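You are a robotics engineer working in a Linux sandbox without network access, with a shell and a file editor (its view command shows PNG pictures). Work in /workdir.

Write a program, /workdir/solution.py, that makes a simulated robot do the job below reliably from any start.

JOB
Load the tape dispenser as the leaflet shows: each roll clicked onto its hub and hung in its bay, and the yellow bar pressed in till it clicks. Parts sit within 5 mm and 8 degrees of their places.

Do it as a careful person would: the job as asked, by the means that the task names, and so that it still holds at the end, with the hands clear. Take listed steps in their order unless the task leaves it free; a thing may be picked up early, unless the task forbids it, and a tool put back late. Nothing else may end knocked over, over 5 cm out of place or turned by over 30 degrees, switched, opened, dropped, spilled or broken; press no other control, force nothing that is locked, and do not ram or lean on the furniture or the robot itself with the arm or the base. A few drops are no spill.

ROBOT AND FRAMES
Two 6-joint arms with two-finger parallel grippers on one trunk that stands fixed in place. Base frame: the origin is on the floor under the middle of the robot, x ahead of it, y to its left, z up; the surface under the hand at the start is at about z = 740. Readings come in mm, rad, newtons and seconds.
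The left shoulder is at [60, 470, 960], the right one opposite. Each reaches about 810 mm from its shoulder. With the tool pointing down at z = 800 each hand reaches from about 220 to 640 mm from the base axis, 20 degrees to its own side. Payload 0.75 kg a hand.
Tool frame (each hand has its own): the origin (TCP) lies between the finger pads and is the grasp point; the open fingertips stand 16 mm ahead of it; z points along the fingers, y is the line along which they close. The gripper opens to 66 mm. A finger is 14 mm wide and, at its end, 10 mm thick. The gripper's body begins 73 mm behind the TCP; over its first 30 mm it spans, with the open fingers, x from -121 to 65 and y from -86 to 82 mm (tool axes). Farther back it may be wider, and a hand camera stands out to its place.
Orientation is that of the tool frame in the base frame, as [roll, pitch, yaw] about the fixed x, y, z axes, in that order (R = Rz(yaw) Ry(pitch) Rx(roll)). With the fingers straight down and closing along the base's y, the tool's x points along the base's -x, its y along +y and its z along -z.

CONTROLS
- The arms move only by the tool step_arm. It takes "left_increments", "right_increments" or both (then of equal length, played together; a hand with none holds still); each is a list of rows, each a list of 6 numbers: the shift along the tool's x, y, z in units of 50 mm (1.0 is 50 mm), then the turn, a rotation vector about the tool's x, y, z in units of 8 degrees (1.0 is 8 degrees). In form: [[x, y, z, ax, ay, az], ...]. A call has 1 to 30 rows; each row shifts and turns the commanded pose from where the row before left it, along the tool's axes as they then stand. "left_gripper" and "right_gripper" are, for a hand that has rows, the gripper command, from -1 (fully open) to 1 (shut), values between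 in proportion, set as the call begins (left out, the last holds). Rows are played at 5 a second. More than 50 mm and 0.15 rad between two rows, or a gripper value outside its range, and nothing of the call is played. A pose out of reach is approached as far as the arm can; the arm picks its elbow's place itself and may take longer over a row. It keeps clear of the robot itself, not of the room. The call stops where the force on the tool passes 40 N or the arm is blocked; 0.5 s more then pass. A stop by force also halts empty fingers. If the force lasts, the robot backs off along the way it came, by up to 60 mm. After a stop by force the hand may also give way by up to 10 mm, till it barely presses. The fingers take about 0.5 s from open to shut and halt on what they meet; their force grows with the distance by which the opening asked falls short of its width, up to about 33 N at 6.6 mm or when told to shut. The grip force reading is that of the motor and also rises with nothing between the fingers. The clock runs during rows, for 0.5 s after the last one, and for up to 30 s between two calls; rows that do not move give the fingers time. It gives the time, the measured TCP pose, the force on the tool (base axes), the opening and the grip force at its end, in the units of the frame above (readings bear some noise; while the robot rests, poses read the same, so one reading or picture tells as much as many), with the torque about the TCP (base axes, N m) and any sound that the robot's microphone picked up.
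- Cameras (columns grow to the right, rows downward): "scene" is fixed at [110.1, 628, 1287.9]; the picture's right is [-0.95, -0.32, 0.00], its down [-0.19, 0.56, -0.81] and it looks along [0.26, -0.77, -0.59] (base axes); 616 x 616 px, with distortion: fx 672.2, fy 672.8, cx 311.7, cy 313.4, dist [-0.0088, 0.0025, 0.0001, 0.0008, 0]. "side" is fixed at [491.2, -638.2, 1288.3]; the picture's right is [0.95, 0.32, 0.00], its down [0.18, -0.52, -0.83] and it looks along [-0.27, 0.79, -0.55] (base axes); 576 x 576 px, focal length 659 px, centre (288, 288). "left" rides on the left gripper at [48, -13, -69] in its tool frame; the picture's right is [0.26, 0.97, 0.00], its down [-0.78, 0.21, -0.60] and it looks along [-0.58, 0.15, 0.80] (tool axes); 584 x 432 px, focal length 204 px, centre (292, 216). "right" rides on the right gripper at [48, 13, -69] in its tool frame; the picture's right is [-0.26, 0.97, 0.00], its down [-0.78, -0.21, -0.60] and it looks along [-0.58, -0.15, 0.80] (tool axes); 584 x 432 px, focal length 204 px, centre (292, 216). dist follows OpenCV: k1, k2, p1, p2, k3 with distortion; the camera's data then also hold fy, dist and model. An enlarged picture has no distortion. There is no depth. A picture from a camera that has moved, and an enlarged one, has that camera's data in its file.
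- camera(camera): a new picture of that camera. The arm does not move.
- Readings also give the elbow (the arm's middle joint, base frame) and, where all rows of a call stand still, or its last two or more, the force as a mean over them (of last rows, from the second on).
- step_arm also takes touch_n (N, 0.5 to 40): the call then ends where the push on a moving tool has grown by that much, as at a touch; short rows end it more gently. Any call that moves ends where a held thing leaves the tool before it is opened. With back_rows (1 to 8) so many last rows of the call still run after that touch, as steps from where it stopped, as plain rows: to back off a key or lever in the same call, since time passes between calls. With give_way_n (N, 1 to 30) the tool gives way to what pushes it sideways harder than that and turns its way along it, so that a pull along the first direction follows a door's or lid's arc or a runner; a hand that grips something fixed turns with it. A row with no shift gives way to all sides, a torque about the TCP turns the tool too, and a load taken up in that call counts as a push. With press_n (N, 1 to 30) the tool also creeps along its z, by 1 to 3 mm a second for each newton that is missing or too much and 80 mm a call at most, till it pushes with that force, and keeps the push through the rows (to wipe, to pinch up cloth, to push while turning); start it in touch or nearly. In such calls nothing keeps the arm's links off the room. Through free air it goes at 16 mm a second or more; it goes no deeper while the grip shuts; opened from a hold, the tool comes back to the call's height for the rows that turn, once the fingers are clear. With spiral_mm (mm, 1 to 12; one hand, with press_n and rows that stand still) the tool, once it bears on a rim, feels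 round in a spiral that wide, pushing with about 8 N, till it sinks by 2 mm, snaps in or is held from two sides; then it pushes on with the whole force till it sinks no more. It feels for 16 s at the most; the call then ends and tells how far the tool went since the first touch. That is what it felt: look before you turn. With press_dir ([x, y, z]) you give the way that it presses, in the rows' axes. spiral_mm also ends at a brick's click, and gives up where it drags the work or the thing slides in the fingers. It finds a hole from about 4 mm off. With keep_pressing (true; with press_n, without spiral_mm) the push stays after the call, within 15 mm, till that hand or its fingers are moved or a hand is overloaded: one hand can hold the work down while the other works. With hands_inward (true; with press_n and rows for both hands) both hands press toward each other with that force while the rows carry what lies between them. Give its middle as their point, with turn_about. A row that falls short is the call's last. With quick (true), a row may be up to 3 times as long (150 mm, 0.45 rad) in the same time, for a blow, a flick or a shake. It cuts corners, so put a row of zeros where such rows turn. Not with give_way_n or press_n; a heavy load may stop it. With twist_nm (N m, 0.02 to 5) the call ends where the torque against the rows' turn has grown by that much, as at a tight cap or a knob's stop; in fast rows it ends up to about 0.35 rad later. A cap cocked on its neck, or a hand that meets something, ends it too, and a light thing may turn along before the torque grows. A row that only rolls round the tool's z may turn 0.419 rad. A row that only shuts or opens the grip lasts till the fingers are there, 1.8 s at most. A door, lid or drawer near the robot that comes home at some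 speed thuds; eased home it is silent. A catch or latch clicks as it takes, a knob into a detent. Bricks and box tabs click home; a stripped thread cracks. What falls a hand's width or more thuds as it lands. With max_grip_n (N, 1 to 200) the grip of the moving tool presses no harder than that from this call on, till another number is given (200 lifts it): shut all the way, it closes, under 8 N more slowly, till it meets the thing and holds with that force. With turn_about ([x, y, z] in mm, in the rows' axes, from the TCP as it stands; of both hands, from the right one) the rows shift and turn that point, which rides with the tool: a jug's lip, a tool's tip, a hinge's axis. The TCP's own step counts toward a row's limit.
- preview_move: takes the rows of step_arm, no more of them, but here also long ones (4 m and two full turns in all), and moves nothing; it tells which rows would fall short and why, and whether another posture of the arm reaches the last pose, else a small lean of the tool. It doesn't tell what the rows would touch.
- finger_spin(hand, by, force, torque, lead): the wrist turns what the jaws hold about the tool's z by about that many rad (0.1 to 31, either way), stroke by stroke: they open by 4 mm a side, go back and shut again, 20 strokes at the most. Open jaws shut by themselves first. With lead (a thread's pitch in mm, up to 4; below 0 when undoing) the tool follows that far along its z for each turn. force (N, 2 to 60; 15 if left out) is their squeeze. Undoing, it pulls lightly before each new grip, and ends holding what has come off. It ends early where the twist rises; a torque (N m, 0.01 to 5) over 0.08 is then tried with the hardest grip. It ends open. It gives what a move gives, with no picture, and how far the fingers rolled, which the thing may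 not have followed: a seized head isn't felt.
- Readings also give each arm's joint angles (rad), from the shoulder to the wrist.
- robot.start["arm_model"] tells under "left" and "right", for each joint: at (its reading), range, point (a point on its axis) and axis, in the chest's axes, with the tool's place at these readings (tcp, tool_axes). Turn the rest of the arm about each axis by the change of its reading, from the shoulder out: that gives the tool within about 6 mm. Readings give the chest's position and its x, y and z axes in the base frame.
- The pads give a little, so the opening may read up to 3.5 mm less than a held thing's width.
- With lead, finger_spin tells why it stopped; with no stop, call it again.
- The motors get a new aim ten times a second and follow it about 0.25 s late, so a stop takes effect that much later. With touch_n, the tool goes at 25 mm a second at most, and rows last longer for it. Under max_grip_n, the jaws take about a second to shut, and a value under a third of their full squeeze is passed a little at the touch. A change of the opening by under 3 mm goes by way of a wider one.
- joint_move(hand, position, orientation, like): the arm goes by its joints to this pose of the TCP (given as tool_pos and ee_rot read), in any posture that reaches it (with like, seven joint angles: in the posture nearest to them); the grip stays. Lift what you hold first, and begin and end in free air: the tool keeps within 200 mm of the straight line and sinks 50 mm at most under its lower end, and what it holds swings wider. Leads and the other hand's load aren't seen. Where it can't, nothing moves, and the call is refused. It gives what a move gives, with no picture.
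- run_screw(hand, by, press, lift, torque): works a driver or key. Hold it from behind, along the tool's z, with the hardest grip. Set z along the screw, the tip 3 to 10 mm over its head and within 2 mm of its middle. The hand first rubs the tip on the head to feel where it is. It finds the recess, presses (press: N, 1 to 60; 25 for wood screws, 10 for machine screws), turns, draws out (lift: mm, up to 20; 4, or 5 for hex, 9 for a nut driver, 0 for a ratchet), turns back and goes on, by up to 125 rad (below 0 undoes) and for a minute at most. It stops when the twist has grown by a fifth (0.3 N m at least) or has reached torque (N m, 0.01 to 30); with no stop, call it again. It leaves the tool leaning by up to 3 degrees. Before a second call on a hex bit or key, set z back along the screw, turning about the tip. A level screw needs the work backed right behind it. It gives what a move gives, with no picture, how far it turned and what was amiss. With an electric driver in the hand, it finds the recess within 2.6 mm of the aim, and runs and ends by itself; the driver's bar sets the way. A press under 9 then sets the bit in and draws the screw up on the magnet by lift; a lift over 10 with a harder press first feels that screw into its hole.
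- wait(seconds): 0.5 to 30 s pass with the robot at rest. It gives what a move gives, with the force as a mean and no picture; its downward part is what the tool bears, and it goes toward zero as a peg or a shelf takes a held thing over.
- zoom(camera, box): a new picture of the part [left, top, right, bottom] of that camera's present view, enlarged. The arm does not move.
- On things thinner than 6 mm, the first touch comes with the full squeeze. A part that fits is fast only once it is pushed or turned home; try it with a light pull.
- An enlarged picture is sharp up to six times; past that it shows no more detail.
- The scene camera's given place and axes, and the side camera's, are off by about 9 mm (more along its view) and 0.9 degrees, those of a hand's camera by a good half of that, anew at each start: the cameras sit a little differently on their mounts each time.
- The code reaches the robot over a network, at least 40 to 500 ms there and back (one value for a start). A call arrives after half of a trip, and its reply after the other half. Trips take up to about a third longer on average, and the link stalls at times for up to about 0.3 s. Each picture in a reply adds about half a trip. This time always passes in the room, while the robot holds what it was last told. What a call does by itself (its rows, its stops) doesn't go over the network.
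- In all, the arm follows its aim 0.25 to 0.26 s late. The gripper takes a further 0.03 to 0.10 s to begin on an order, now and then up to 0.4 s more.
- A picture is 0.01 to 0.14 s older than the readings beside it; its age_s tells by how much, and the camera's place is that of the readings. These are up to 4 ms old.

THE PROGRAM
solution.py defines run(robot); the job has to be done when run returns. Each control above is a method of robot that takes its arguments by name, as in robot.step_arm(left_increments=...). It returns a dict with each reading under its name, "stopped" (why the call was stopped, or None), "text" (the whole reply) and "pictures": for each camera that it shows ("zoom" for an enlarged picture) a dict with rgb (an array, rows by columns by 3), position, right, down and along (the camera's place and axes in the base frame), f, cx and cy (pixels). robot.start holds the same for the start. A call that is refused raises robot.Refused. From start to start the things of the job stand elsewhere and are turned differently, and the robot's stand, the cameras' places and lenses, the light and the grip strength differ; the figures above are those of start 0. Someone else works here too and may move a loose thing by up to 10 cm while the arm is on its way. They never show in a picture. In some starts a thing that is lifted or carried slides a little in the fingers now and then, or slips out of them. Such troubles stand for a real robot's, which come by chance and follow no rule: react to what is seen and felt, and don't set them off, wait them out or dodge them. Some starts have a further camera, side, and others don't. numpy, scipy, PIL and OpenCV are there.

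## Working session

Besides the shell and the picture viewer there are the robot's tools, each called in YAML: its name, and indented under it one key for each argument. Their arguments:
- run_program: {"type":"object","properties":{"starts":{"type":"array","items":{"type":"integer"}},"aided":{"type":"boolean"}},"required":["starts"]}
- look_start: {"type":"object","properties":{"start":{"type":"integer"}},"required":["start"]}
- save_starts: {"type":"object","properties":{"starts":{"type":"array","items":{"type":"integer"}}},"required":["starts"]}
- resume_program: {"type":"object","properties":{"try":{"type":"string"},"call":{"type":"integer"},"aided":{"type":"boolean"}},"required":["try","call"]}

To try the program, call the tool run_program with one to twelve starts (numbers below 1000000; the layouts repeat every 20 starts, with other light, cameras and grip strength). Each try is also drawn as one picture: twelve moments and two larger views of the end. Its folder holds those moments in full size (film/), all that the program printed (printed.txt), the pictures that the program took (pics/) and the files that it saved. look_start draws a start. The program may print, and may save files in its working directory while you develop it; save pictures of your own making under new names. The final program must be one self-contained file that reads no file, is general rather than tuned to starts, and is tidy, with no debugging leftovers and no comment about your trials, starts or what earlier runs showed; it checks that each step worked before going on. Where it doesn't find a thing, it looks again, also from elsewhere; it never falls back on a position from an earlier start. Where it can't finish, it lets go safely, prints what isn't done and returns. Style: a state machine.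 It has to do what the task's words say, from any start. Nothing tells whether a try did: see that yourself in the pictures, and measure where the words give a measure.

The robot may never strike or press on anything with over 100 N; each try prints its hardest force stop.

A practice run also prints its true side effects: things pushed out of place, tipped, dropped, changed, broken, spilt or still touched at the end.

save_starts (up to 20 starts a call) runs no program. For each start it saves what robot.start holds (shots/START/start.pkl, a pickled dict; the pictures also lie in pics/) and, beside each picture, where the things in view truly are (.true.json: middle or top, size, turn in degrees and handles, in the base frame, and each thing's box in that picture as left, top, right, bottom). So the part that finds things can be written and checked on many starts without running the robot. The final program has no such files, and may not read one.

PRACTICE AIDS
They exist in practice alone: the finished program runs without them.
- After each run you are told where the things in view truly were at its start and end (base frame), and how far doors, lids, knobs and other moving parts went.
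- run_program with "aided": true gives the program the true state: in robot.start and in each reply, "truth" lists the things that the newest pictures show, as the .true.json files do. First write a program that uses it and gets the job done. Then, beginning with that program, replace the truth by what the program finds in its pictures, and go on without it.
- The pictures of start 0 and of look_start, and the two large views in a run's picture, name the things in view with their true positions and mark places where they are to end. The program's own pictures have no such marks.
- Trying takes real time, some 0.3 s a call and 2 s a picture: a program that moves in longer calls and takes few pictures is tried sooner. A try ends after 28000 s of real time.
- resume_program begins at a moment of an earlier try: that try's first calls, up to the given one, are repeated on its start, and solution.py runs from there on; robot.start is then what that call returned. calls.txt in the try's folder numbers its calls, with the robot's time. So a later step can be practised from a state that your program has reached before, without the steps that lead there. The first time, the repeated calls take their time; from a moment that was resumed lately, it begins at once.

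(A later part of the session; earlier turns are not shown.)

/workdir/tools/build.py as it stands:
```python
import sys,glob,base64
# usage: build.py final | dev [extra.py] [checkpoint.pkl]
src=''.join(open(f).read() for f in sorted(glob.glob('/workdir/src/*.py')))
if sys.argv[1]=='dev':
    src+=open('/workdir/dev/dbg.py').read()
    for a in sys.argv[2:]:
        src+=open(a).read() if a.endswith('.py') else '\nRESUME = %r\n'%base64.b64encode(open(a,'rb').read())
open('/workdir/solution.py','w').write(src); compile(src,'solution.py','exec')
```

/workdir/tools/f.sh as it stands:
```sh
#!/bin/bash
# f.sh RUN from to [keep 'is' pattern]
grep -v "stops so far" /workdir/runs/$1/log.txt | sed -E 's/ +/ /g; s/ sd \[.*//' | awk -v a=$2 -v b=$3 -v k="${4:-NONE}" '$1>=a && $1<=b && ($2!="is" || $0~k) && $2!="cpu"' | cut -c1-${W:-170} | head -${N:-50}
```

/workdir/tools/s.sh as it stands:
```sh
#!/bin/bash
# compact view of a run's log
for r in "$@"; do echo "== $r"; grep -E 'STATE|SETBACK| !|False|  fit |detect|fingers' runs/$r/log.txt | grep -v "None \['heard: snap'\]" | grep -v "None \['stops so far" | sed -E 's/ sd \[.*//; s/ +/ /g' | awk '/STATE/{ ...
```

resume_program:
  try: "022_start17"
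  call: 128
  aided: true

```text
start 17: the program ran to its end; ended at 287 s after 19 calls; force stops 0; side effects: none; picture: runs/024_start17/film.png
truly, at the start (base frame, mm): tape dispenser middle [424.0, 110.0, 785.0], turned -90.0 degrees; narrow hub middle [515.0, 250.0, 793.0], turned -90.0 degrees; wide hub middle [515.0, -30.0, 799.0], turned -90.0 degrees; double-sided tape roll middle [382.0, 269.0, 752.0], turned 37.0 degrees; kraft tape roll middle [382.0, -51.0, 758.0], turned -144.0 degrees; tape rest bar middle [544.0, 120.0, 753.0], turned -83.0 degrees; kraft snack box lid lip middle [345.0, -222.0, 744.0], turned to 12.0 degrees (shut 90.0, open 0.0); kraft snack box left lid corner flap middle [254.0, -222.0, 743.0], turned to -0.0 degrees (shut 90.0, open 0.0); kraft snack box right lid corner flap middle [436.0, -222.0, 743.0], turned to -0.0 degrees (shut 90.0, open 0.0); kraft snack box left lid tongue middle [253.0, -258.0, 744.0], turned to -0.0 degrees (shut 36.0, open 0.0); kraft snack box right lid tongue middle [437.0, -258.0, 744.0], turned to -0.0 degrees (shut 36.0, open 0.0); kraft snack box lid middle [345.0, -295.0, 740.0], turned to -0.0 degrees (shut 90.0, open 0.0); kraft snack box left lid skirt middle [256.0, -296.0, 743.0], turned to 12.0 degrees (shut 90.0, open 0.0); kraft snack box right lid skirt middle [434.0, -296.0, 743.0], turned to 12.0 degrees (shut 90.0, open 0.0); strawberry drink middle [362.0, 379.0, 782.0], turned -20.0 degrees; mango drink middle [432.0, 379.0, 782.0], turned -20.0 degrees
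truly, at the end (base frame, mm): tape dispenser middle [424.0, 110.0, 785.0], turned -90.0 degrees; narrow hub middle [515.0, 249.0, 793.0], turned -90.0 degrees; wide hub middle [515.0, -30.0, 799.0], turned -90.0 degrees; double-sided tape roll middle [515.0, 249.0, 795.0], turned 48.0 degrees; kraft tape roll middle [382.0, -51.0, 758.0], turned -144.0 degrees; tape rest bar middle [360.0, 110.0, 807.0], turned -90.0 degrees; strawberry drink middle [362.0, 379.0, 782.0], turned -20.0 degrees; mango drink middle [432.0, 379.0, 782.0], turned -20.0 degrees; leaflet middle [683.0, 134.0, 873.0], turned -90.0 degrees; kraft snack box back wall middle [345.0, -386.0, 740.0], turned to -0.0 degrees (shut 90.0, open 0.0); kraft snack box middle [345.0, -475.0, 740.0], turned 0.0 degrees; kraft snack box left back corner flap middle [261.0, -390.0, 740.0], turned to 0.0 degrees (shut 90.0, open 0.0); kraft snack box left back tongue middle [229.0, -436.0, 750.0], turned to -0.0 degrees (shut 65.0, open 0.0); kraft snack box right back corner flap middle [429.0, -390.0, 740.0], turned to 0.0 degrees (shut 90.0, open 0.0); kraft snack box left wall middle [246.0, -475.0, 747.0], turned to 12.0 degrees (shut 90.0, open 0.0); kraft snack box right back tongue middle [461.0, -436.0, 750.0], turned to -0.0 degrees (shut 65.0, open 0.0)
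truly, parts that move: kraft snack box lid lip turns from 90 (shut) to 0 (open) degrees: 12 at the start, 12 to 12 on the way, 12 at the end; kraft snack box left lid corner flap turns from 90 (shut) to 0 (open) degrees: -0 at the start, -0 to -0 on the way, -0 at the end; kraft snack box right lid corner flap turns from 90 (shut) to 0 (open) degrees: -0 at the start, -0 to -0 on the way, -0 at the end; kraft snack box left lid tongue turns from 36 (shut) to 0 (open) degrees: -0 at the start, -0 to -0 on the way, -0 at the end; kraft snack box right lid tongue turns from 36 (shut) to 0 (open) degrees: -0 at the start, -0 to -0 on the way, -0 at the end; kraft snack box lid turns from 90 (shut) to 0 (open) degrees: -0 at the start, -0 to -0 on the way, -0 at the end; kraft snack box left lid skirt turns from 90 (shut) to 0 (open) degrees: 12 at the start, 12 to 12 on the way, 12 at the end; kraft snack box right lid skirt turns from 90 (shut) to 0 (open) degrees: 12 at the start, 12 to 12 on the way, 12 at the end
```

```bash
cd /workdir; N=100 W=140 tools/f.sh $(ls runs | tail -1) 0 900 'bar'
```

```text
128 STATE press_bar
128 plan 1.00 l3 [-0.0, 0.67]
129 grip l 2.0 -> 0.9
131 travel l 2 calls [-0.87, 0.48, 1.4, 0.0, 1.28, -0.01] miss [-5.6 -0.7 0.8 0.1 1.4 -0.4] tool [363. 105.1 908.1]
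132 track l bar True e0.85 c0.53 sh0.88 [-0.8 -0.1 -0.2 -0.1 0.4 -0.5]
133 step l [ 0.8 0.4 -16.8] miss [-0.8 -0.6 2.1 -0. 0. 0. ] F [ 0.4 -2.1 2.5] 0.9
134 step l [ 1.6 1. -18.8] miss [-0.3 0.1 0.2 0.1 0.1 -0. ] F [-0.1 -0.6 0.6] 0.9
135 step l [ 1.1 0.3 -17. ] miss [-0.2 0.9 -1.9 0. -0. -0.1] F [ 1.5 -2.1 1.1] 0.9
136 track l bar True e0.85 c0.36 sh0.60 [-0. 0.1 -0.7 0.1 -0.1 0. ]
137 step l [ 0.1 -0.4 -7.3] miss [ 0.4 0.4 1.1 -0.2 -0.2 -0. ] F [ 1. -1.4 3.4] 0.9
138 step l [-0.4 -0.8 -8.4] miss [-0.4 0.5 -1.5 0.3 0.3 0.1] F [-4.1 6.4 1.1] 0.9
139 step l [ 0.4 -0.5 -3.5] miss [ 0.8 0. 1.6 -0.1 -0.1 0.1] F [-0.3 -0.8 2.5] 0.9
140 press [364.9 107.7 835.4] F [-1. 1.8 3.5]
141 ! step_arm None ['heard: snap']
141 press [365.4 107.3 834.4] F [-0.8 2.5 7.6]
142 press [365. 107.7 834.9] F [-2.8 3.6 -1.8]
143 step l [ 0. 0. 18.3] miss [ 1. -1.5 1.7 -0.4 -0.3 0. ] F [ 0.1 -1.2 -3.7] 0.9
144 step l [-1. 1.5 16.7] miss [ 0.7 -1.2 0.3 -0.3 -0.2 0. ] F [-0.4 0.1 -3.7] 0.9
145 step l [-0.7 1.2 18. ] miss [ 0.4 -0.4 1.3 -0. 0. 0.1] F [-0.2 -0.1 -3. ] 0.9
146 step l [-0.4 0.4 17. ] miss [-0.1 -0.1 0.4 -0. 0. 0.1] F [-0.2 -0.4 -3.1] 0.9
147 track l dispenser True e0.73 c0.79 sh0.56 [-0.4 0.3 -0.7 0.3 -0.1 0.2]
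147 track l bar True e0.83 c0.21 sh0.88 [-0.1 0.1 -0.6 0.5 0.2 -0. ]
147 is bar None [363. 109.5 806.2] [ 0.5 -0.6 90.9] truth ([360.0, 110.0, 807.0], -90.0, 0)
147 STOP
```

```bash
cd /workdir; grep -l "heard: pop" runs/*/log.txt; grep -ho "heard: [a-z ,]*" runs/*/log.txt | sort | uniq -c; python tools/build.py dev
```

```text
runs/022_start15/log.txt
runs/022_start17/log.txt
      2 heard: pop
     63 heard: snap
```

run_program:
  starts: [11,12,16,6,20,21,22,24]
  aided: true

```text
start 11: the program ran to its end; ended at 674 s after 350 calls; force stops 0; side effects: none; picture: runs/025_start11/film.png
truly, at the start (base frame, mm): tape dispenser middle [371.0, 71.0, 785.0], turned -89.0 degrees; narrow hub middle [465.0, 200.0, 793.0], turned -90.0 degrees; wide hub middle [465.0, -80.0, 799.0], turned -90.0 degrees; double-sided tape roll middle [349.0, 217.0, 752.0], turned -90.0 degrees; kraft tape roll middle [328.0, -110.0, 758.0], turned 57.0 degrees; tape rest bar middle [479.0, 48.0, 753.0], turned -89.0 degrees; strawberry drink middle [312.0, 329.0, 782.0], turned -20.0 degrees; kraft snack box lid lip middle [295.0, -272.0, 744.0], turned to 12.0 degrees (shut 90.0, open 0.0); mango drink middle [382.0, 329.0, 782.0], turned -20.0 degrees; kraft snack box right lid corner flap middle [386.0, -272.0, 743.0], turned to -0.0 degrees (shut 90.0, open 0.0); kraft snack box left lid corner flap middle [204.0, -272.0, 743.0], turned to -0.0 degrees (shut 90.0, open 0.0); kraft snack box right lid tongue middle [387.0, -308.0, 744.0], turned to -0.0 degrees (shut 36.0, open 0.0); kraft snack box left lid tongue middle [203.0, -308.0, 744.0], turned to -0.0 degrees (shut 36.0, open 0.0); kraft snack box lid middle [295.0, -345.0, 740.0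], turned to -0.0 degrees (shut 90.0, open 0.0); kraft snack box right lid skirt middle [384.0, -346.0, 743.0], turned to 12.0 degrees (shut 90.0, open 0.0); mango drink middle [312.0, 397.0, 782.0], turned -90.0 degrees
truly, at the end (base frame, mm): tape dispenser middle [371.0, 71.0, 785.0], turned -89.0 degrees; narrow hub middle [389.0, 108.0, 812.0], turned 1.0 degrees; wide hub middle [389.0, 41.0, 812.0], turned 1.0 degrees; double-sided tape roll middle [389.0, 107.0, 812.0], turned 1.0 degrees; kraft tape roll middle [389.0, 42.0, 812.0], turned -179.0 degrees; tape rest bar middle [307.0, 70.0, 807.0], turned -88.0 degrees; mango drink middle [312.0, 397.0, 782.0], turned -90.0 degrees; strawberry drink middle [382.0, 397.0, 782.0], turned -55.0 degrees; strawberry drink middle [312.0, 465.0, 782.0], turned -90.0 degrees; strawberry drink middle [312.0, 329.0, 782.0], turned -20.0 degrees; mango drink middle [382.0, 465.0, 782.0], turned -55.0 degrees; mango drink middle [382.0, 329.0, 782.0], turned -20.0 degrees; mango drink middle [452.0, 397.0, 782.0], turned 15.0 degrees; strawberry drink middle [452.0, 465.0, 782.0], turned 15.0 degrees; kraft snack box right lid skirt middle [384.0, -346.0, 743.0], turned to 12.0 degrees (shut 90.0, open 0.0); kraft snack box back wall middle [295.0, -436.0, 740.0], turned to -0.0 degrees (shut 90.0, open 0.0)
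truly, parts that move: kraft snack box lid lip turns from 90 (shut) to 0 (open) degrees: 12 at the start, 12 to 12 on the way, 12 at the end; kraft snack box right lid corner flap turns from 90 (shut) to 0 (open) degrees: -0 at the start, -0 to -0 on the way, -0 at the end; kraft snack box left lid corner flap turns from 90 (shut) to 0 (open) degrees: -0 at the start, -0 to -0 on the way, -0 at the end; kraft snack box right lid tongue turns from 36 (shut) to 0 (open) degrees: -0 at the start, -0 to -0 on the way, -0 at the end; kraft snack box left lid tongue turns from 36 (shut) to 0 (open) degrees: -0 at the start, -0 to -0 on the way, -0 at the end; kraft snack box lid turns from 90 (shut) to 0 (open) degrees: -0 at the start, -0 to -0 on the way, -0 at the end; kraft snack box right lid skirt turns from 90 (shut) to 0 (open) degrees: 12 at the start, 12 to 12 on the way, 12 at the end; kraft snack box back wall turns from 90 (shut) to 0 (open) degrees: -0 at the start, -0 to -0 on the way, -0 at the end
The dispenser is loaded.

start 12: the program ran to its end; ended at 669 s after 329 calls; force stops 0; side effects: none; picture: runs/025_start12/film.png
truly, at the start (base frame, mm): tape dispenser middle [319.0, 73.0, 785.0], turned -2.0 degrees; narrow hub middle [465.0, 200.0, 793.0], turned -90.0 degrees; wide hub middle [465.0, -80.0, 799.0], turned -90.0 degrees; double-sided tape roll middle [358.0, 233.0, 752.0], turned -91.0 degrees; kraft tape roll middle [345.0, -112.0, 758.0], turned -81.0 degrees; tape rest bar middle [419.0, 65.0, 753.0], turned -83.0 degrees; kraft snack box right lid corner flap middle [386.0, -272.0, 743.0], turned to -0.0 degrees (shut 90.0, open 0.0); kraft snack box lid lip middle [295.0, -272.0, 744.0], turned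 to 12.0 degrees (shut 90.0, open 0.0); kraft snack box right lid tongue middle [387.0, -308.0, 744.0], turned to -0.0 degrees (shut 36.0, open 0.0); kraft snack box right lid skirt middle [384.0, -346.0, 743.0], turned to 12.0 degrees (shut 90.0, open 0.0); kraft snack box lid middle [295.0, -345.0, 740.0], turned to -0.0 degrees (shut 90.0, open 0.0); kraft snack box left lid corner flap middle [204.0, -272.0, 743.0], turned to -0.0 degrees (shut 90.0, open 0.0); kraft snack box left lid tongue middle [203.0, -308.0, 744.0], turned to -0.0 degrees (shut 36.0, open 0.0); strawberry drink middle [312.0, 329.0, 782.0], turned -20.0 degrees; mango drink middle [382.0, 329.0, 782.0], turned -20.0 degrees; leaflet middle [627.0, 58.0, 873.0], turned -89.0 degrees
truly, at the end (base frame, mm): tape dispenser middle [319.0, 73.0, 785.0], turned -2.0 degrees; narrow hub middle [282.0, 93.0, 812.0], turned -92.0 degrees; wide hub middle [351.0, 90.0, 812.0], turned 88.0 degrees; double-sided tape roll middle [284.0, 93.0, 812.0], turned -92.0 degrees; kraft tape roll middle [350.0, 90.0, 812.0], turned 88.0 degrees; tape rest bar middle [316.0, 9.0, 807.0], turned -2.0 degrees; mango drink middle [312.0, 397.0, 782.0], turned -90.0 degrees; strawberry drink middle [382.0, 397.0, 782.0], turned -55.0 degrees; strawberry drink middle [312.0, 465.0, 782.0], turned -90.0 degrees; mango drink middle [382.0, 465.0, 782.0], turned -55.0 degrees; strawberry drink middle [312.0, 329.0, 782.0], turned -20.0 degrees; mango drink middle [382.0, 329.0, 782.0], turned -20.0 degrees; mango drink middle [452.0, 397.0, 782.0], turned 15.0 degrees; strawberry drink middle [452.0, 465.0, 782.0], turned 15.0 degrees; kraft snack box right lid skirt middle [384.0, -346.0, 743.0], turned to 12.0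 degrees (shut 90.0, open 0.0); kraft snack box right back corner flap middle [379.0, -440.0, 740.0], turned to 0.0 degrees (shut 90.0, open 0.0)
truly, parts that move: kraft snack box right lid corner flap turns from 90 (shut) to 0 (open) degrees: -0 at the start, -0 to -0 on the way, -0 at the end; kraft snack box lid lip turns from 90 (shut) to 0 (open) degrees: 12 at the start, 12 to 12 on the way, 12 at the end; kraft snack box right lid tongue turns from 36 (shut) to 0 (open) degrees: -0 at the start, -0 to -0 on the way, -0 at the end; kraft snack box right lid skirt turns from 90 (shut) to 0 (open) degrees: 12 at the start, 12 to 12 on the way, 12 at the end; kraft snack box lid turns from 90 (shut) to 0 (open) degrees: -0 at the start, -0 to -0 on the way, -0 at the end; kraft snack box left lid corner flap turns from 90 (shut) to 0 (open) degrees: -0 at the start, -0 to -0 on the way, -0 at the end; kraft snack box left lid tongue turns from 36 (shut) to 0 (open) degrees: -0 at the start, -0 to -0 on the way, -0 at the end; kraft snack box right back corner flap turns from 90 (shut) to 0 (open) degrees: 0 at the start, 0 to 0 on the way, 0 at the end
The dispenser is loaded.

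start 16: the program ran to its end; ended at 844 s after 380 calls; force stops 0; side effects: none; picture: runs/025_start16/film.png
truly, at the start (base frame, mm): tape dispenser middle [354.0, 62.0, 785.0], turned -89.0 degrees; narrow hub middle [465.0, 200.0, 793.0], turned -90.0 degrees; wide hub middle [465.0, -80.0, 799.0], turned -90.0 degrees; double-sided tape roll middle [343.0, 220.0, 752.0], turned -6.0 degrees; kraft tape roll middle [327.0, -95.0, 758.0], turned -32.0 degrees; tape rest bar middle [485.0, 74.0, 753.0], turned -97.0 degrees; kraft snack box right lid corner flap middle [386.0, -272.0, 743.0], turned to -0.0 degrees (shut 90.0, open 0.0); kraft snack box lid lip middle [295.0, -272.0, 744.0], turned to 12.0 degrees (shut 90.0, open 0.0); kraft snack box right lid tongue middle [387.0, -308.0, 744.0], turned to -0.0 degrees (shut 36.0, open 0.0); kraft snack box right lid skirt middle [385.0, -345.0, 743.0], turned to 12.0 degrees (shut 90.0, open 0.0); strawberry drink middle [312.0, 329.0, 782.0], turned -20.0 degrees; mango drink middle [382.0, 329.0, 782.0], turned -20.0 degrees; kraft snack box lid middle [295.0, -345.0, 740.0], turned to -0.0 degrees (shut 90.0, open 0.0); leaflet middle [621.0, 60.0, 873.0], turned -90.0 degrees; mango drink middle [312.0, 397.0, 782.0], turned -90.0 degrees; kraft snack box left lid skirt middle [206.0, -345.0, 743.0], turned to 12.0 degrees (shut 90.0, open 0.0)
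truly, at the end (base frame, mm): tape dispenser middle [354.0, 62.0, 785.0], turned -89.0 degrees; narrow hub middle [371.0, 97.0, 812.0], turned -180.0 degrees; wide hub middle [372.0, 30.0, 812.0], turned 0.0 degrees; double-sided tape roll middle [371.0, 96.0, 812.0], turned -180.0 degrees; kraft tape roll middle [372.0, 31.0, 812.0], turned -180.0 degrees; tape rest bar middle [290.0, 61.0, 807.0], turned -89.0 degrees; mango drink middle [312.0, 397.0, 782.0], turned -90.0 degrees; strawberry drink middle [382.0, 397.0, 782.0], turned -55.0 degrees; strawberry drink middle [312.0, 465.0, 782.0], turned -90.0 degrees; mango drink middle [382.0, 465.0, 782.0], turned -55.0 degrees; strawberry drink middle [312.0, 329.0, 782.0], turned -20.0 degrees; mango drink middle [382.0, 329.0, 782.0], turned -20.0 degrees; mango drink middle [452.0, 397.0, 782.0], turned 15.0 degrees; strawberry drink middle [452.0, 465.0, 782.0], turned 15.0 degrees; kraft snack box right back corner flap middle [380.0, -440.0, 740.0], turned to 0.0 degrees (shut 90.0, open 0.0); kraft snack box right lid skirt middle [385.0, -345.0, 743.0], turned to 12.0 degrees (shut 90.0, open 0.0)
truly, parts that move: kraft snack box right lid corner flap turns from 90 (shut) to 0 (open) degrees: -0 at the start, -0 to -0 on the way, -0 at the end; kraft snack box lid lip turns from 90 (shut) to 0 (open) degrees: 12 at the start, 12 to 12 on the way, 12 at the end; kraft snack box right lid tongue turns from 36 (shut) to 0 (open) degrees: -0 at the start, -0 to -0 on the way, -0 at the end; kraft snack box right lid skirt turns from 90 (shut) to 0 (open) degrees: 12 at the start, 12 to 12 on the way, 12 at the end; kraft snack box lid turns from 90 (shut) to 0 (open) degrees: -0 at the start, -0 to -0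 on the way, -0 at the end; kraft snack box left lid skirt turns from 90 (shut) to 0 (open) degrees: 12 at the start, 12 to 12 on the way, 12 at the end; kraft snack box back wall turns from 90 (shut) to 0 (open) degrees: -0 at the start, -0 to -0 on the way, -0 at the end; kraft snack box right back corner flap turns from 90 (shut) to 0 (open) degrees: 0 at the start, 0 to 0 on the way, 0 at the end
Setback: the bar has been moved.
The dispenser is loaded.

start 6: the program ran to its end; ended at 1284 s after 472 calls; force stops 0; side effects: none; picture: runs/025_start6/film.png
truly, at the start (base frame, mm): tape dispenser middle [485.0, -39.0, 785.0], turned -91.0 degrees; narrow hub middle [565.0, 100.0, 793.0], turned -90.0 degrees; wide hub middle [565.0, -180.0, 799.0], turned -90.0 degrees; double-sided tape roll middle [434.0, 120.0, 752.0], turned -76.0 degrees; kraft tape roll middle [394.0, -211.0, 758.0], turned 80.0 degrees; tape rest bar middle [598.0, -45.0, 753.0], turned -91.0 degrees; kraft snack box lid lip middle [395.0, -372.0, 744.0], turned to 12.0 degrees (shut 90.0, open 0.0); kraft snack box left lid corner flap middle [304.0, -372.0, 743.0], turned to -0.0 degrees (shut 90.0, open 0.0); kraft snack box left lid tongue middle [303.0, -408.0, 744.0], turned to -0.0 degrees (shut 36.0, open 0.0); kraft snack box lid middle [395.0, -445.0, 740.0], turned to -0.0 degrees (shut 90.0, open 0.0); kraft snack box left lid skirt middle [306.0, -446.0, 743.0], turned to 12.0 degrees (shut 90.0, open 0.0); kraft snack box right lid corner flap middle [486.0, -372.0, 743.0], turned to -0.0 degrees (shut 90.0, open 0.0); kraft snack box right lid tongue middle [487.0, -408.0, 744.0], turned to -0.0 degrees (shut 36.0, open 0.0); strawberry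 drink middle [412.0, 229.0, 782.0], turned -20.0 degrees; kraft snack box right lid skirt middle [484.0, -446.0, 743.0], turned to 12.0 degrees (shut 90.0, open 0.0); mango drink middle [482.0, 229.0, 782.0], turned -20.0 degrees
truly, at the end (base frame, mm): tape dispenser middle [485.0, -39.0, 785.0], turned -91.0 degrees; narrow hub middle [565.0, 100.0, 793.0], turned -90.0 degrees; wide hub middle [565.0, -180.0, 799.0], turned -90.0 degrees; double-sided tape roll middle [434.0, 120.0, 752.0], turned -76.0 degrees; kraft tape roll middle [394.0, -211.0, 758.0], turned 80.0 degrees; tape rest bar middle [605.0, -16.0, 753.0], turned -90.0 degrees; kraft snack box left lid tongue middle [303.0, -408.0, 744.0], turned to -0.0 degrees (shut 36.0, open 0.0); kraft snack box left lid corner flap middle [304.0, -372.0, 743.0], turned to -0.0 degrees (shut 90.0, open 0.0); kraft snack box left lid skirt middle [306.0, -446.0, 743.0], turned to 12.0 degrees (shut 90.0, open 0.0); kraft snack box lid lip middle [395.0, -372.0, 744.0], turned to 12.0 degrees (shut 90.0, open 0.0); strawberry drink middle [412.0, 365.0, 782.0], turned -90.0 degrees; kraft snack box lid middle [395.0, -445.0, 740.0], turned to -0.0 degrees (shut 90.0, open 0.0); mango drink middle [412.0, 297.0, 782.0], turned -90.0 degrees; kraft snack box right lid tongue middle [487.0, -408.0, 744.0], turned to -0.0 degrees (shut 36.0, open 0.0); kraft snack box left back corner flap middle [311.0, -540.0, 740.0], turned to 0.0 degrees (shut 90.0, open 0.0); kraft snack box right lid corner flap middle [486.0, -372.0, 743.0], turned to -0.0 degrees (shut 90.0, open 0.0)
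truly, parts that move: kraft snack box lid lip turns from 90 (shut) to 0 (open) degrees: 12 at the start, 12 to 12 on the way, 12 at the end; kraft snack box left lid corner flap turns from 90 (shut) to 0 (open) degrees: -0 at the start, -0 to -0 on the way, -0 at the end; kraft snack box left lid tongue turns from 36 (shut) to 0 (open) degrees: -0 at the start, -0 to -0 on the way, -0 at the end; kraft snack box lid turns from 90 (shut) to 0 (open) degrees: -0 at the start, -0 to -0 on the way, -0 at the end; kraft snack box left lid skirt turns from 90 (shut) to 0 (open) degrees: 12 at the start, 12 to 12 on the way, 12 at the end; kraft snack box right lid corner flap turns from 90 (shut) to 0 (open) degrees: -0 at the start, -0 to -0 on the way, -0 at the end; kraft snack box right lid tongue turns from 36 (shut) to 0 (open) degrees: -0 at the start, -0 to -0 on the way, -0 at the end; kraft snack box right lid skirt turns from 90 (shut) to 0 (open) degrees: 12 at the start, 12 to 12 on the way, 12 at the end
Setback: something is in the way of the right hand.
Setback: the right arm cannot reach that far.
Setback: the right arm cannot reach that far.
Setback: the right arm cannot reach that far.
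Setback: the right arm cannot reach that far.
Setback: the right arm cannot reach that far.
Setback: the right arm cannot reach that far.
Setback: the right arm cannot reach that far.
Setback: the left arm cannot reach that far.
Setback: the right arm cannot reach that far.
Setback: the right arm cannot reach that far.
Setback: the right arm cannot reach that far.
Setback: something is in the way of the right hand.
Setback: the right arm cannot reach that far.
Setback: the right arm cannot reach that far.
Setback: the right arm cannot reach that far.
Setback: the right arm cannot reach that far.
Setback: the right arm cannot reach that far.
Setback: something is in the way of the right hand.
Setback: the right arm cannot reach that far.
Setback: the right arm cannot reach that far.
Setback: the right arm cannot reach that far.
Setback: the right arm cannot reach that far.
Setback: the right arm cannot reach that far.
Setback: the right arm cannot reach that far.
Not done: the bar is not pressed in; the white roll is not hung; the kraft roll is not hung.

start 20: the program ran to its end; ended at 851 s after 416 calls; force stops 0; side effects: none; picture: runs/025_start20/film.png
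truly, at the start (base frame, mm): tape dispenser middle [373.0, 8.0, 785.0], turned -85.0 degrees; narrow hub middle [465.0, 150.0, 793.0], turned -90.0 degrees; wide hub middle [465.0, -130.0, 799.0], turned -90.0 degrees; double-sided tape roll middle [328.0, 180.0, 752.0], turned -80.0 degrees; kraft tape roll middle [331.0, -156.0, 758.0], turned -80.0 degrees; tape rest bar middle [500.0, 13.0, 753.0], turned -89.0 degrees; kraft snack box right lid corner flap middle [386.0, -322.0, 743.0], turned to -0.0 degrees (shut 90.0, open 0.0); kraft snack box right lid tongue middle [387.0, -358.0, 744.0], turned to -0.0 degrees (shut 36.0, open 0.0); kraft snack box right lid skirt middle [384.0, -396.0, 743.0], turned to 12.0 degrees (shut 90.0, open 0.0); leaflet middle [614.0, -490.0, 873.0], turned -90.0 degrees; kraft snack box lid lip middle [295.0, -322.0, 744.0], turned to 12.0 degrees (shut 90.0, open 0.0); kraft snack box lid middle [295.0, -395.0, 740.0], turned to -0.0 degrees (shut 90.0, open 0.0); strawberry drink middle [312.0, 279.0, 782.0], turned -20.0 degrees; kraft snack box right back corner flap middle [379.0, -490.0, 740.0], turned to 0.0 degrees (shut 90.0, open 0.0); mango drink middle [382.0, 279.0, 782.0], turned -20.0 degrees; kraft snack box right back tongue middle [411.0, -536.0, 750.0], turned to -0.0 degrees (shut 65.0, open 0.0)
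truly, at the end (base frame, mm): tape dispenser middle [372.0, 8.0, 785.0], turned -85.0 degrees; narrow hub middle [386.0, 46.0, 812.0], turned -175.0 degrees; wide hub middle [393.0, -23.0, 812.0], turned -175.0 degrees; double-sided tape roll middle [387.0, 44.0, 812.0], turned -175.0 degrees; kraft tape roll middle [392.0, -21.0, 812.0], turned -175.0 degrees; tape rest bar middle [309.0, 2.0, 807.0], turned -85.0 degrees; strawberry drink middle [312.0, 415.0, 782.0], turned -90.0 degrees; mango drink middle [382.0, 415.0, 782.0], turned -55.0 degrees; mango drink middle [312.0, 347.0, 782.0], turned -90.0 degrees; strawberry drink middle [382.0, 347.0, 782.0], turned -55.0 degrees; strawberry drink middle [452.0, 415.0, 782.0], turned 15.0 degrees; strawberry drink middle [312.0, 279.0, 782.0], turned -20.0 degrees; mango drink middle [452.0, 347.0, 782.0], turned 15.0 degrees; mango drink middle [382.0, 279.0, 782.0], turned -20.0 degrees; kraft snack box right lid skirt middle [384.0, -396.0, 743.0], turned to 12.0 degrees (shut 90.0, open 0.0); kraft snack box right lid tongue middle [387.0, -358.0, 744.0], turned to -0.0 degrees (shut 36.0, open 0.0)
truly, parts that move: kraft snack box right lid corner flap turns from 90 (shut) to 0 (open) degrees: -0 at the start, -0 to -0 on the way, -0 at the end; kraft snack box right lid tongue turns from 36 (shut) to 0 (open) degrees: -0 at the start, -0 to -0 on the way, -0 at the end; kraft snack box right lid skirt turns from 90 (shut) to 0 (open) degrees: 12 at the start, 12 to 12 on the way, 12 at the end; kraft snack box lid lip turns from 90 (shut) to 0 (open) degrees: 12 at the start, 12 to 12 on the way, 12 at the end; kraft snack box lid turns from 90 (shut) to 0 (open) degrees: -0 at the start, -0 to -0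 on the way, -0 at the end; kraft snack box right back corner flap turns from 90 (shut) to 0 (open) degrees: 0 at the start, 0 to 0 on the way, 0 at the end; kraft snack box right back tongue turns from 65 (shut) to 0 (open) degrees: -0 at the start, -0 to -0 on the way, -0 at the end; kraft snack box back wall turns from 90 (shut) to 0 (open) degrees: -0 at the start, -0 to -0 on the way, -0 at the end
Setback: the white reel has caught on an edge.
Setback: the kraft reel slipped from the right hand.
Setback: the left arm was stopped: stopped in row 1 (right hand): the held thing left the tool; the commanded pose is now the measured one.
The dispenser is loaded.

start 21: the program ran to its end; ended at 723 s after 356 calls; force stops 0; side effects: none; picture: runs/025_start21/film.png
truly, at the start (base frame, mm): tape dispenser middle [484.0, 166.0, 785.0], turned -95.0 degrees; narrow hub middle [565.0, 300.0, 793.0], turned -90.0 degrees; wide hub middle [565.0, 20.0, 799.0], turned -90.0 degrees; double-sided tape roll middle [430.0, 311.0, 752.0], turned -92.0 degrees; kraft tape roll middle [437.0, 15.0, 758.0], turned -86.0 degrees; tape rest bar middle [602.0, 160.0, 753.0], turned -90.0 degrees; kraft snack box left lid corner flap middle [304.0, -172.0, 743.0], turned to -0.0 degrees (shut 90.0, open 0.0); kraft snack box left lid tongue middle [303.0, -208.0, 744.0], turned to -0.0 degrees (shut 36.0, open 0.0); strawberry drink middle [412.0, 429.0, 782.0], turned -20.0 degrees; kraft snack box lid lip middle [395.0, -172.0, 744.0], turned to 12.0 degrees (shut 90.0, open 0.0); kraft snack box left lid skirt middle [306.0, -246.0, 743.0], turned to 12.0 degrees (shut 90.0, open 0.0); mango drink middle [482.0, 429.0, 782.0], turned -20.0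 degrees; kraft snack box lid middle [395.0, -245.0, 740.0], turned to -0.0 degrees (shut 90.0, open 0.0); kraft snack box right lid corner flap middle [486.0, -172.0, 743.0], turned to -0.0 degrees (shut 90.0, open 0.0); mango drink middle [412.0, 497.0, 782.0], turned -90.0 degrees; kraft snack box right lid tongue middle [487.0, -208.0, 744.0], turned to -0.0 degrees (shut 36.0, open 0.0)
truly, at the end (base frame, mm): tape dispenser middle [484.0, 166.0, 785.0], turned -95.0 degrees; narrow hub middle [506.0, 200.0, 812.0], turned -5.0 degrees; wide hub middle [499.0, 133.0, 812.0], turned -5.0 degrees; double-sided tape roll middle [506.0, 199.0, 812.0], turned -5.0 degrees; kraft tape roll middle [499.0, 134.0, 812.0], turned -5.0 degrees; tape rest bar middle [420.0, 172.0, 807.0], turned 85.0 degrees; strawberry drink middle [412.0, 429.0, 782.0], turned -20.0 degrees; mango drink middle [412.0, 497.0, 782.0], turned -90.0 degrees; kraft snack box left back tongue middle [279.0, -386.0, 750.0], turned to -0.0 degrees (shut 65.0, open 0.0); kraft snack box left wall middle [296.0, -425.0, 747.0], turned to 12.0 degrees (shut 90.0, open 0.0); mango drink middle [482.0, 429.0, 782.0], turned -20.0 degrees; kraft snack box left front tongue middle [279.0, -464.0, 750.0], turned to -0.0 degrees (shut 65.0, open 0.0); kraft snack box middle [395.0, -425.0, 740.0], turned 0.0 degrees; kraft snack box left back corner flap middle [311.0, -340.0, 740.0], turned to 0.0 degrees (shut 90.0, open 0.0); kraft snack box back wall middle [395.0, -336.0, 740.0], turned to -0.0 degrees (shut 90.0, open 0.0); strawberry drink middle [482.0, 497.0, 782.0], turned -55.0 degrees
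truly, parts that move: kraft snack box left lid corner flap turns from 90 (shut) to 0 (open) degrees: -0 at the start, -0 to -0 on the way, -0 at the end; kraft snack box left lid tongue turns from 36 (shut) to 0 (open) degrees: -0 at the start, -0 to -0 on the way, -0 at the end; kraft snack box lid lip turns from 90 (shut) to 0 (open) degrees: 12 at the start, 12 to 12 on the way, 12 at the end; kraft snack box left lid skirt turns from 90 (shut) to 0 (open) degrees: 12 at the start, 12 to 12 on the way, 12 at the end; kraft snack box lid turns from 90 (shut) to 0 (open) degrees: -0 at the start, -0 to -0 on the way, -0 at the end; kraft snack box right lid corner flap turns from 90 (shut) to 0 (open) degrees: -0 at the start, -0 to -0 on the way, -0 at the end; kraft snack box right lid tongue turns from 36 (shut) to 0 (open) degrees: -0 at the start, -0 to -0 on the way, -0 at the end; kraft snack box left back tongue turns from 65 (shut) to 0 (open) degrees: -0 at the start, -0 to -0 on the way, -0 at the end
The dispenser is loaded.

start 22: the program ran to its end; ended at 799 s after 359 calls; force stops 0; side effects: none; picture: runs/025_start22/film.png
truly, at the start (base frame, mm): tape dispenser middle [377.0, 64.0, 785.0], turned -87.0 degrees; narrow hub middle [465.0, 200.0, 793.0], turned -90.0 degrees; wide hub middle [465.0, -80.0, 799.0], turned -90.0 degrees; double-sided tape roll middle [351.0, 226.0, 752.0], turned -81.0 degrees; kraft tape roll middle [336.0, -87.0, 758.0], turned -173.0 degrees; tape rest bar middle [500.0, 71.0, 753.0], turned -86.0 degrees; mango drink middle [382.0, 329.0, 782.0], turned -20.0 degrees; strawberry drink middle [312.0, 329.0, 782.0], turned -20.0 degrees; leaflet middle [625.0, 79.0, 873.0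], turned -90.0 degrees; strawberry drink middle [382.0, 397.0, 782.0], turned -55.0 degrees; mango drink middle [452.0, 397.0, 782.0], turned 15.0 degrees; mango drink middle [312.0, 397.0, 782.0], turned -90.0 degrees; mango drink middle [382.0, 465.0, 782.0], turned -55.0 degrees; kraft snack box lid lip middle [295.0, -272.0, 744.0], turned to 12.0 degrees (shut 90.0, open 0.0); strawberry drink middle [452.0, 465.0, 782.0], turned 15.0 degrees; kraft snack box left lid corner flap middle [204.0, -272.0, 743.0], turned to -0.0 degrees (shut 90.0, open 0.0)
truly, at the end (base frame, mm): tape dispenser middle [377.0, 64.0, 785.0], turned -87.0 degrees; narrow hub middle [392.0, 103.0, 812.0], turned -177.0 degrees; wide hub middle [396.0, 34.0, 812.0], turned 3.0 degrees; double-sided tape roll middle [392.0, 101.0, 812.0], turned -177.0 degrees; kraft tape roll middle [396.0, 35.0, 812.0], turned 3.0 degrees; tape rest bar middle [313.0, 61.0, 807.0], turned -88.0 degrees; mango drink middle [312.0, 397.0, 782.0], turned -90.0 degrees; strawberry drink middle [382.0, 397.0, 782.0], turned -55.0 degrees; strawberry drink middle [312.0, 465.0, 782.0], turned -90.0 degrees; mango drink middle [382.0, 465.0, 782.0], turned -55.0 degrees; strawberry drink middle [312.0, 329.0, 782.0], turned -20.0 degrees; mango drink middle [382.0, 329.0, 782.0], turned -20.0 degrees; mango drink middle [452.0, 397.0, 782.0], turned 15.0 degrees; strawberry drink middle [452.0, 465.0, 782.0], turned 15.0 degrees; kraft snack box right lid skirt middle [384.0, -346.0, 743.0], turned to 12.0 degrees (shut 90.0, open 0.0); kraft snack box back wall middle [295.0, -436.0, 740.0], turned to -0.0 degrees (shut 90.0, open 0.0)
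truly, parts that move: kraft snack box lid lip turns from 90 (shut) to 0 (open) degrees: 12 at the start, 12 to 12 on the way, 12 at the end; kraft snack box left lid corner flap turns from 90 (shut) to 0 (open) degrees: -0 at the start, -0 to -0 on the way, -0 at the end; kraft snack box back wall turns from 90 (shut) to 0 (open) degrees: -0 at the start, -0 to -0 on the way, -0 at the end; kraft snack box right lid skirt turns from 90 (shut) to 0 (open) degrees: 12 at the start, 12 to 12 on the way, 12 at the end; kraft snack box right back corner flap turns from 90 (shut) to 0 (open) degrees: 0 at the start, 0 to 0 on the way, 0 at the end; kraft snack box lid turns from 90 (shut) to 0 (open) degrees: -0 at the start, -0 to -0 on the way, -0 at the end; kraft snack box right back tongue turns from 65 (shut) to 0 (open) degrees: -0 at the start, -0 to -0 on the way, -0 at the end; kraft snack box right lid tongue turns from 36 (shut) to 0 (open) degrees: -0 at the start, -0 to -0 on the way, -0 at the end
Setback: the white roll is not where it was.
The dispenser is loaded.

start 24: the program ran to its end; ended at 759 s after 379 calls; force stops 0; side effects: none; picture: runs/025_start24/film.png
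truly, at the start (base frame, mm): tape dispenser middle [419.0, 106.0, 785.0], turned -82.0 degrees; narrow hub middle [515.0, 250.0, 793.0], turned -90.0 degrees; wide hub middle [515.0, -30.0, 799.0], turned -90.0 degrees; double-sided tape roll middle [399.0, 259.0, 752.0], turned 2.0 degrees; kraft tape roll middle [382.0, -63.0, 758.0], turned -180.0 degrees; tape rest bar middle [537.0, 95.0, 753.0], turned -90.0 degrees; kraft snack box lid lip middle [345.0, -222.0, 744.0], turned to 12.0 degrees (shut 90.0, open 0.0); kraft snack box left lid corner flap middle [254.0, -222.0, 743.0], turned to -0.0 degrees (shut 90.0, open 0.0); kraft snack box right lid corner flap middle [436.0, -222.0, 743.0], turned to -0.0 degrees (shut 90.0, open 0.0); kraft snack box left lid tongue middle [253.0, -258.0, 744.0], turned to -0.0 degrees (shut 36.0, open 0.0); kraft snack box right lid tongue middle [437.0, -258.0, 744.0], turned to -0.0 degrees (shut 36.0, open 0.0); kraft snack box lid middle [345.0, -295.0, 740.0], turned to -0.0 degrees (shut 90.0, open 0.0); kraft snack box left lid skirt middle [256.0, -296.0, 743.0], turned to 12.0 degrees (shut 90.0, open 0.0); kraft snack box right lid skirt middle [434.0, -296.0, 743.0], turned to 12.0 degrees (shut 90.0, open 0.0); strawberry drink middle [362.0, 379.0, 782.0], turned -20.0 degrees; kraft snack box back wall middle [345.0, -386.0, 740.0], turned to -0.0 degrees (shut 90.0, open 0.0)
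truly, at the end (base frame, mm): tape dispenser middle [419.0, 106.0, 785.0], turned -83.0 degrees; narrow hub middle [433.0, 145.0, 812.0], turned 7.0 degrees; wide hub middle [442.0, 77.0, 812.0], turned 7.0 degrees; double-sided tape roll middle [433.0, 144.0, 812.0], turned -173.0 degrees; kraft tape roll middle [441.0, 78.0, 812.0], turned -173.0 degrees; tape rest bar middle [356.0, 98.0, 807.0], turned -83.0 degrees; strawberry drink middle [362.0, 379.0, 782.0], turned -20.0 degrees; mango drink middle [362.0, 447.0, 782.0], turned -90.0 degrees; mango drink middle [432.0, 379.0, 782.0], turned -20.0 degrees; strawberry drink middle [432.0, 447.0, 782.0], turned -55.0 degrees; strawberry drink middle [362.0, 515.0, 782.0], turned -90.0 degrees; kraft snack box back wall middle [345.0, -386.0, 740.0], turned to -0.0 degrees (shut 90.0, open 0.0); mango drink middle [432.0, 515.0, 782.0], turned -55.0 degrees; kraft snack box middle [345.0, -475.0, 740.0], turned 0.0 degrees; kraft snack box left back corner flap middle [261.0, -390.0, 740.0], turned to 0.0 degrees (shut 90.0, open 0.0); kraft snack box left back tongue middle [229.0, -436.0, 750.0], turned to -0.0 degrees (shut 65.0, open 0.0)
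truly, parts that move: kraft snack box lid lip turns from 90 (shut) to 0 (open) degrees: 12 at the start, 12 to 12 on the way, 12 at the end; kraft snack box left lid corner flap turns from 90 (shut) to 0 (open) degrees: -0 at the start, -0 to -0 on the way, -0 at the end; kraft snack box right lid corner flap turns from 90 (shut) to 0 (open) degrees: -0 at the start, -0 to -0 on the way, -0 at the end; kraft snack box left lid tongue turns from 36 (shut) to 0 (open) degrees: -0 at the start, -0 to -0 on the way, -0 at the end; kraft snack box right lid tongue turns from 36 (shut) to 0 (open) degrees: -0 at the start, -0 to -0 on the way, -0 at the end; kraft snack box lid turns from 90 (shut) to 0 (open) degrees: -0 at the start, -0 to -0 on the way, -0 at the end; kraft snack box left lid skirt turns from 90 (shut) to 0 (open) degrees: 12 at the start, 12 to 12 on the way, 12 at the end; kraft snack box right lid skirt turns from 90 (shut) to 0 (open) degrees: 12 at the start, 12 to 12 on the way, 12 at the end
The dispenser is loaded.
```

```bash
cd /workdir; N=45 tools/s.sh 025_start6; N=75 W=150 tools/f.sh 025_start6 15 62 'bar|disp'
```

```text
== 025_start6
0:begin 
0 fingers l True e0.85 c0.64 [-1.3 5.6 -6.9 0.3 -0.1 0.2]
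0 fingers r True e0.83 c0.69 [-5.3 -5. 5. 0.2 -0.2 0.3]
0:survey 
6 fit e0.68 c0.72 sh1.00
6 detect r dispenser True [483.9 -36.2 785. ] [ -0. 0. -90.1]
7 fit e0.64 c0.90 sh0.76
7 detect r narrow hub True [561. 103.3 793. ] [-0. -0. -0.]
8 fit e0.74 c0.65 sh1.00
8 detect r white roll True [430. 121.4 752. ] [ 0. 0. -0.]
9 fit e0.65 c0.86 sh0.61
9 detect r wide hub True [ 564.1 -175.5 799. ] [-0.1 -0.1 -0. ]
10 fit e0.76 c0.48 sh1.00
10 detect r kraft roll True [ 394. -209.6 758. ] [-0. 0. 0.]
11 fit e0.60 c0.55 sh0.87
12 fit e0.53 c0.44 sh0.88
13 fit e0.85 c0.45 sh0.99
13 detect r bar True [594.1 -40.7 753. ] [-0.1 -0. 90.3]
13:survey 23:pick 
35 SETBACK pick something is in the way of the right hand
35:recover 40:survey 
49 fit e0.62 c0.19 sh1.00
49:examine 
53 fit e0.78 c0.45 sh1.00
53 fit e0.69 c0.54 sh1.00
53 fit e0.61 c0.29 sh1.00
53 fit e0.79 c0.49 sh1.00
54:pick 
55 SETBACK pick the right arm cannot reach that far
55:recover 57:survey 66:examine 
70 fit e0.77 c0.48 sh1.00
70 fit e0.80 c0.45 sh1.00
70 fit e0.65 c0.52 sh1.00
70 fit e0.59 c0.28 sh1.00
71:pick 
72 SETBACK pick the right arm cannot reach that far
72:recover 74:survey 83:examine 
87 fit e0.76 c0.44 sh1.00
87 fit e0.64 c0.52 sh1.00
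87 fit e0.59 c0.31 sh1.00
87 fit e0.77 c0.49 sh1.00
88:pick 
89 SETBACK pick the right arm cannot reach that far
89:recover 91:survey 100:examine 
104 fit e0.77 c0.48 sh1.00

15 travel r 2 calls [0.24, -0.23, 1.76, 0.0, 1.62, 0.24] miss [ -0.4 -17.5 -3.5 2.1 1.7 8.1] tool [ 338. -400.5 1086. ]
17 travel l 2 calls [-0.82, 0.39, 1.02, 0.01, 1.43, -0.82] miss [-3.1 -1.6 5.5 0.8 -2.2 5.8] tool [ 418.4 87.2 1070.1]
19 track l dispenser True e0.80 c0.81 sh1.00 [-1.1 10.7 -2.6 2.2 1.4 -2.1]
20 track l narrow hub True e0.76 c0.96 sh1.00 [-1.6 1.7 2.5 0.2 0.4 0.1]
21 track l white roll True e0.82 c0.78 sh1.00 [ 0.4 1.5 -1.6 0.3 0.1 -0.2]
22 track l wide hub True e0.75 c0.88 sh1.00 [-1.1 1.4 -1.5 0.2 0.2 0. ]
23 track l bar True e0.83 c0.30 sh1.00 [ 0.4 -0.7 -0.9 -0.2 -0.1 -0. ]
23 is dispenser None [485.2 -37.5 785.1] [ 0. 0. -90.4] truth ([485.0, -39.0, 785.0], -91.0, 0)
23 is bar None [596.6 -42.9 752.9] [-0.1 -0. 90. ] truth ([598.0, -45.0, 753.0], -91.0, 0)
23 STATE pick
23 plan 0.03 rw18 3 [3.19, -0.32, -2.88, 2.84, -0.24, 0.08]
23 plan 0.87 0 [-0.41, -0.54]
23 plan 0.87 3 [0.4, 2.23]
23 plan 0.97 0 [-0.06, 1.74]
23 plan 0.97 3 [0.06, -0.28]
23 plan 0.07 rw18 3 [-0.31, -3.16, 0.04, -0.23, 0.06]
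25 travel l 2 calls [-0.24, -0.23, 1.76, -0.0, 1.62, -0.24] miss [ 0.9 -3.7 -2.5 -1.4 2.5 -0.9] tool [ 338.4 399.5 1080.1]
26 grip r 36.0 -> 36.3
28 travel r 2 calls [0.58, 1.04, 0.64, 0.19, 1.1, 1.98] miss [ -0.6 10.1 -10.2 2.3 -2.3 -3.1] tool [595.4 -84.4 838.8]
29 track r bar True e0.78 c0.47 sh1.00 [-4.1 -3.3 0.4 -0.1 -0.4 -0.1]
30 step r [ 0.5 -1.7 -13.7] miss [-0.1 -0.9 -0.4 -0.1 0.1 0. ] F [-0.3 0.3 2.5] 36.3
31 step r [ 0.7 -0.9 -13.3] miss [-0.7 0.2 -0.3 -0.2 0.1 -0.1] F [0.6 0.5 2.4] 36.3
32 step r [ 1.3 -1.9 -13.3] miss [-1.6 -0.4 -3.4 -0.3 0.4 0.1] F [2.6 2.7 0.6] 36.3
33 track r bar True e0.84 c0.59 sh0.82 [ 0.5 0.3 0.8 -0.1 -0.5 0.1]
34 step r [ 0.7 0.3 -11.1] miss [-0.3 -0.9 -0.5 -0.3 0.2 -0.3] F [-2.1 -1.4 1.2] 36.3
35 step r [ 1. 1.2 -10.7] miss [-0.7 0.6 7.8 0.2 0.3 0.6] F [ 1.6 -2.3 13.6] 36.3
35 SETBACK pick something is in the way of the right hand
35 is dispenser None [484.2 -37.4 785.1] [ 0. 0. -90.5] truth ([485.0, -39.0, 785.0], -91.0, 0)
35 is bar None [595.6 -43.1 752.9] [-0.1 -0. 89.9] truth ([605.0, -16.0, 753.0], -90.0, 0)
35 STATE recover
36 grip l 66.2 -> 66.2
37 grip r 36.0 -> 36.3
38 step r [-0. -0. 19.8] miss [ -2.3 -1.5 -11.3 -0.5 0.6 0.3] F [ 1.5 1. -4. ] 36.3
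39 step r [ 2.2 1.5 31.1] miss [ 1.8 0.8 1.8 0.2 -0.4 0. ] F [ 6.2 3.3 -1.8] 36.3
40 step r [-1.8 -0.8 18. ] miss [-0.3 -0.6 -2.1 -0.1 -0.1 0.3] F [ 5.2 2.6 -3.8] 36.3
40 is dispenser None [484.2 -37.4 785.1] [ 0. 0. -90.5] truth ([485.0, -39.0, 785.0], -91.0, 0)
40 is bar None [595.6 -43.1 752.9] [-0.1 -0. 89.9] truth ([605.0, -16.0, 753.0], -90.0, 0)
40 STATE survey
42 travel r 2 calls [0.75, 0.35, 1.03, -0.0, 1.55, 0.75] miss [ 0.4 -11.3 5.9 0.8 -0.5 4.1] tool [ 420.6 -134.5 1084.4]
44 track r dispenser True e0.71 c0.66 sh1.00 [-1.6 1.7 -1.2 0.4 0.2 0. ]
45 track r narrow hub True e0.66 c0.90 sh1.00 [-0.7 -0.9 1.4 -0.1 0.1 -0. ]
46 track r white roll True e0.67 c0.65 sh0.77 [ 0.7 0.8 -1.4 0.2 0.1 -0.1]
47 track r wide hub True e0.73 c0.94 sh0.97 [ 0. 0.5 1.1 0. 0.2 -0. ]
48 track r kraft roll True e0.78 c0.41 sh1.00 [-0. -0.1 -0.9 -0.1 0.1 -0. ]
49 fit e0.62 c0.19 sh1.00
49 track r bar True e0.76 c0.32 sh1.00 [ 19.7 0.4 18.7 -12.2 4.9 -1.8]
49 is dispenser None [483.9 -38.2 785.1] [ 0.1 0. -90.5] truth ([485.0, -39.0, 785.0], -91.0, 0)
49 is bar None [593.2 -22.6 769.9] [-12.3 4.5 87.7] truth ([605.0, -16.0, 753.0], -90.0, 0)
49 STATE examine
51 travel r 2 calls [0.69, 0.72, 0.87, 0.01, 1.14, 0.69] miss [-4.7 -3.5 1.8 4.8 2.5 -2.6] tool [538.1 -75. 957.3]
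53 fit e0.78 c0.45 sh1.00
53 fit e0.69 c0.54 sh1.00
53 fit e0.61 c0.29 sh1.00
53 fit e0.79 c0.49 sh1.00
53 examine r bar True [608.3 -15.5 755.4] [-82.3 -2. 91.6]
54 track r dispenser True e0.71 c0.58 sh0.32 [ 2.4 -2. 0.4 -0.1 -0.2 -0. ]
54 is dispenser None [482.5 -38. 785.1] [ 0.1 0. -90.5] truth ([485.0, -39.0, 785.0], -91.0, 0)
54 is bar None [609.2 -13.2 756. ] [-82.5 -2.3 91.6] truth ([605.0, -16.0, 753.0], -90.0, 0)
54 STATE pick
54 plan 0.87 0 [-0.41, -2.57]
54 plan 0.87 3 [0.4, 2.18]
54 plan 0.97 0 [-0.04, 1.48]
54 plan 0.97 3 [0.04, -1.83]
54 plan -0.18 rw16 3 [-0.42, -2.51, 0.01, -0.44, -0.0]
55 grip r 34.0 -> 34.0
55 SETBACK pick the right arm cannot reach that far
55 is dispenser None [482.5 -38. 785.1] [ 0.1 0. -90.5] truth ([485.0, -39.0, 785.0], -91.0, 0)
55 is bar None [609.2 -13.2 756. ] [-82.5 -2.3 91.6] truth ([605.0, -16.0, 753.0], -90.0, 0)
55 STATE recover
56 grip l 66.2 -> 66.2
57 grip r 34.0 -> 34.0
57 is dispenser None [482.5 -38. 785.1] [ 0.1 0. -90.5] truth ([485.0, -39.0, 785.0], -91.0, 0)
57 is bar None [609.2 -13.2 756. ] [-82.5 -2.3 91.6] truth ([605.0, -16.0, 753.0], -90.0, 0)
57 STATE survey
59 travel r 2 calls [0.75, 0.35, 1.04, -0.0, 1.55, 0.74] miss [-0. -2.6 0.7 -0. -2.9 -1.8] tool [ 421. -133.8 1082. ]
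```

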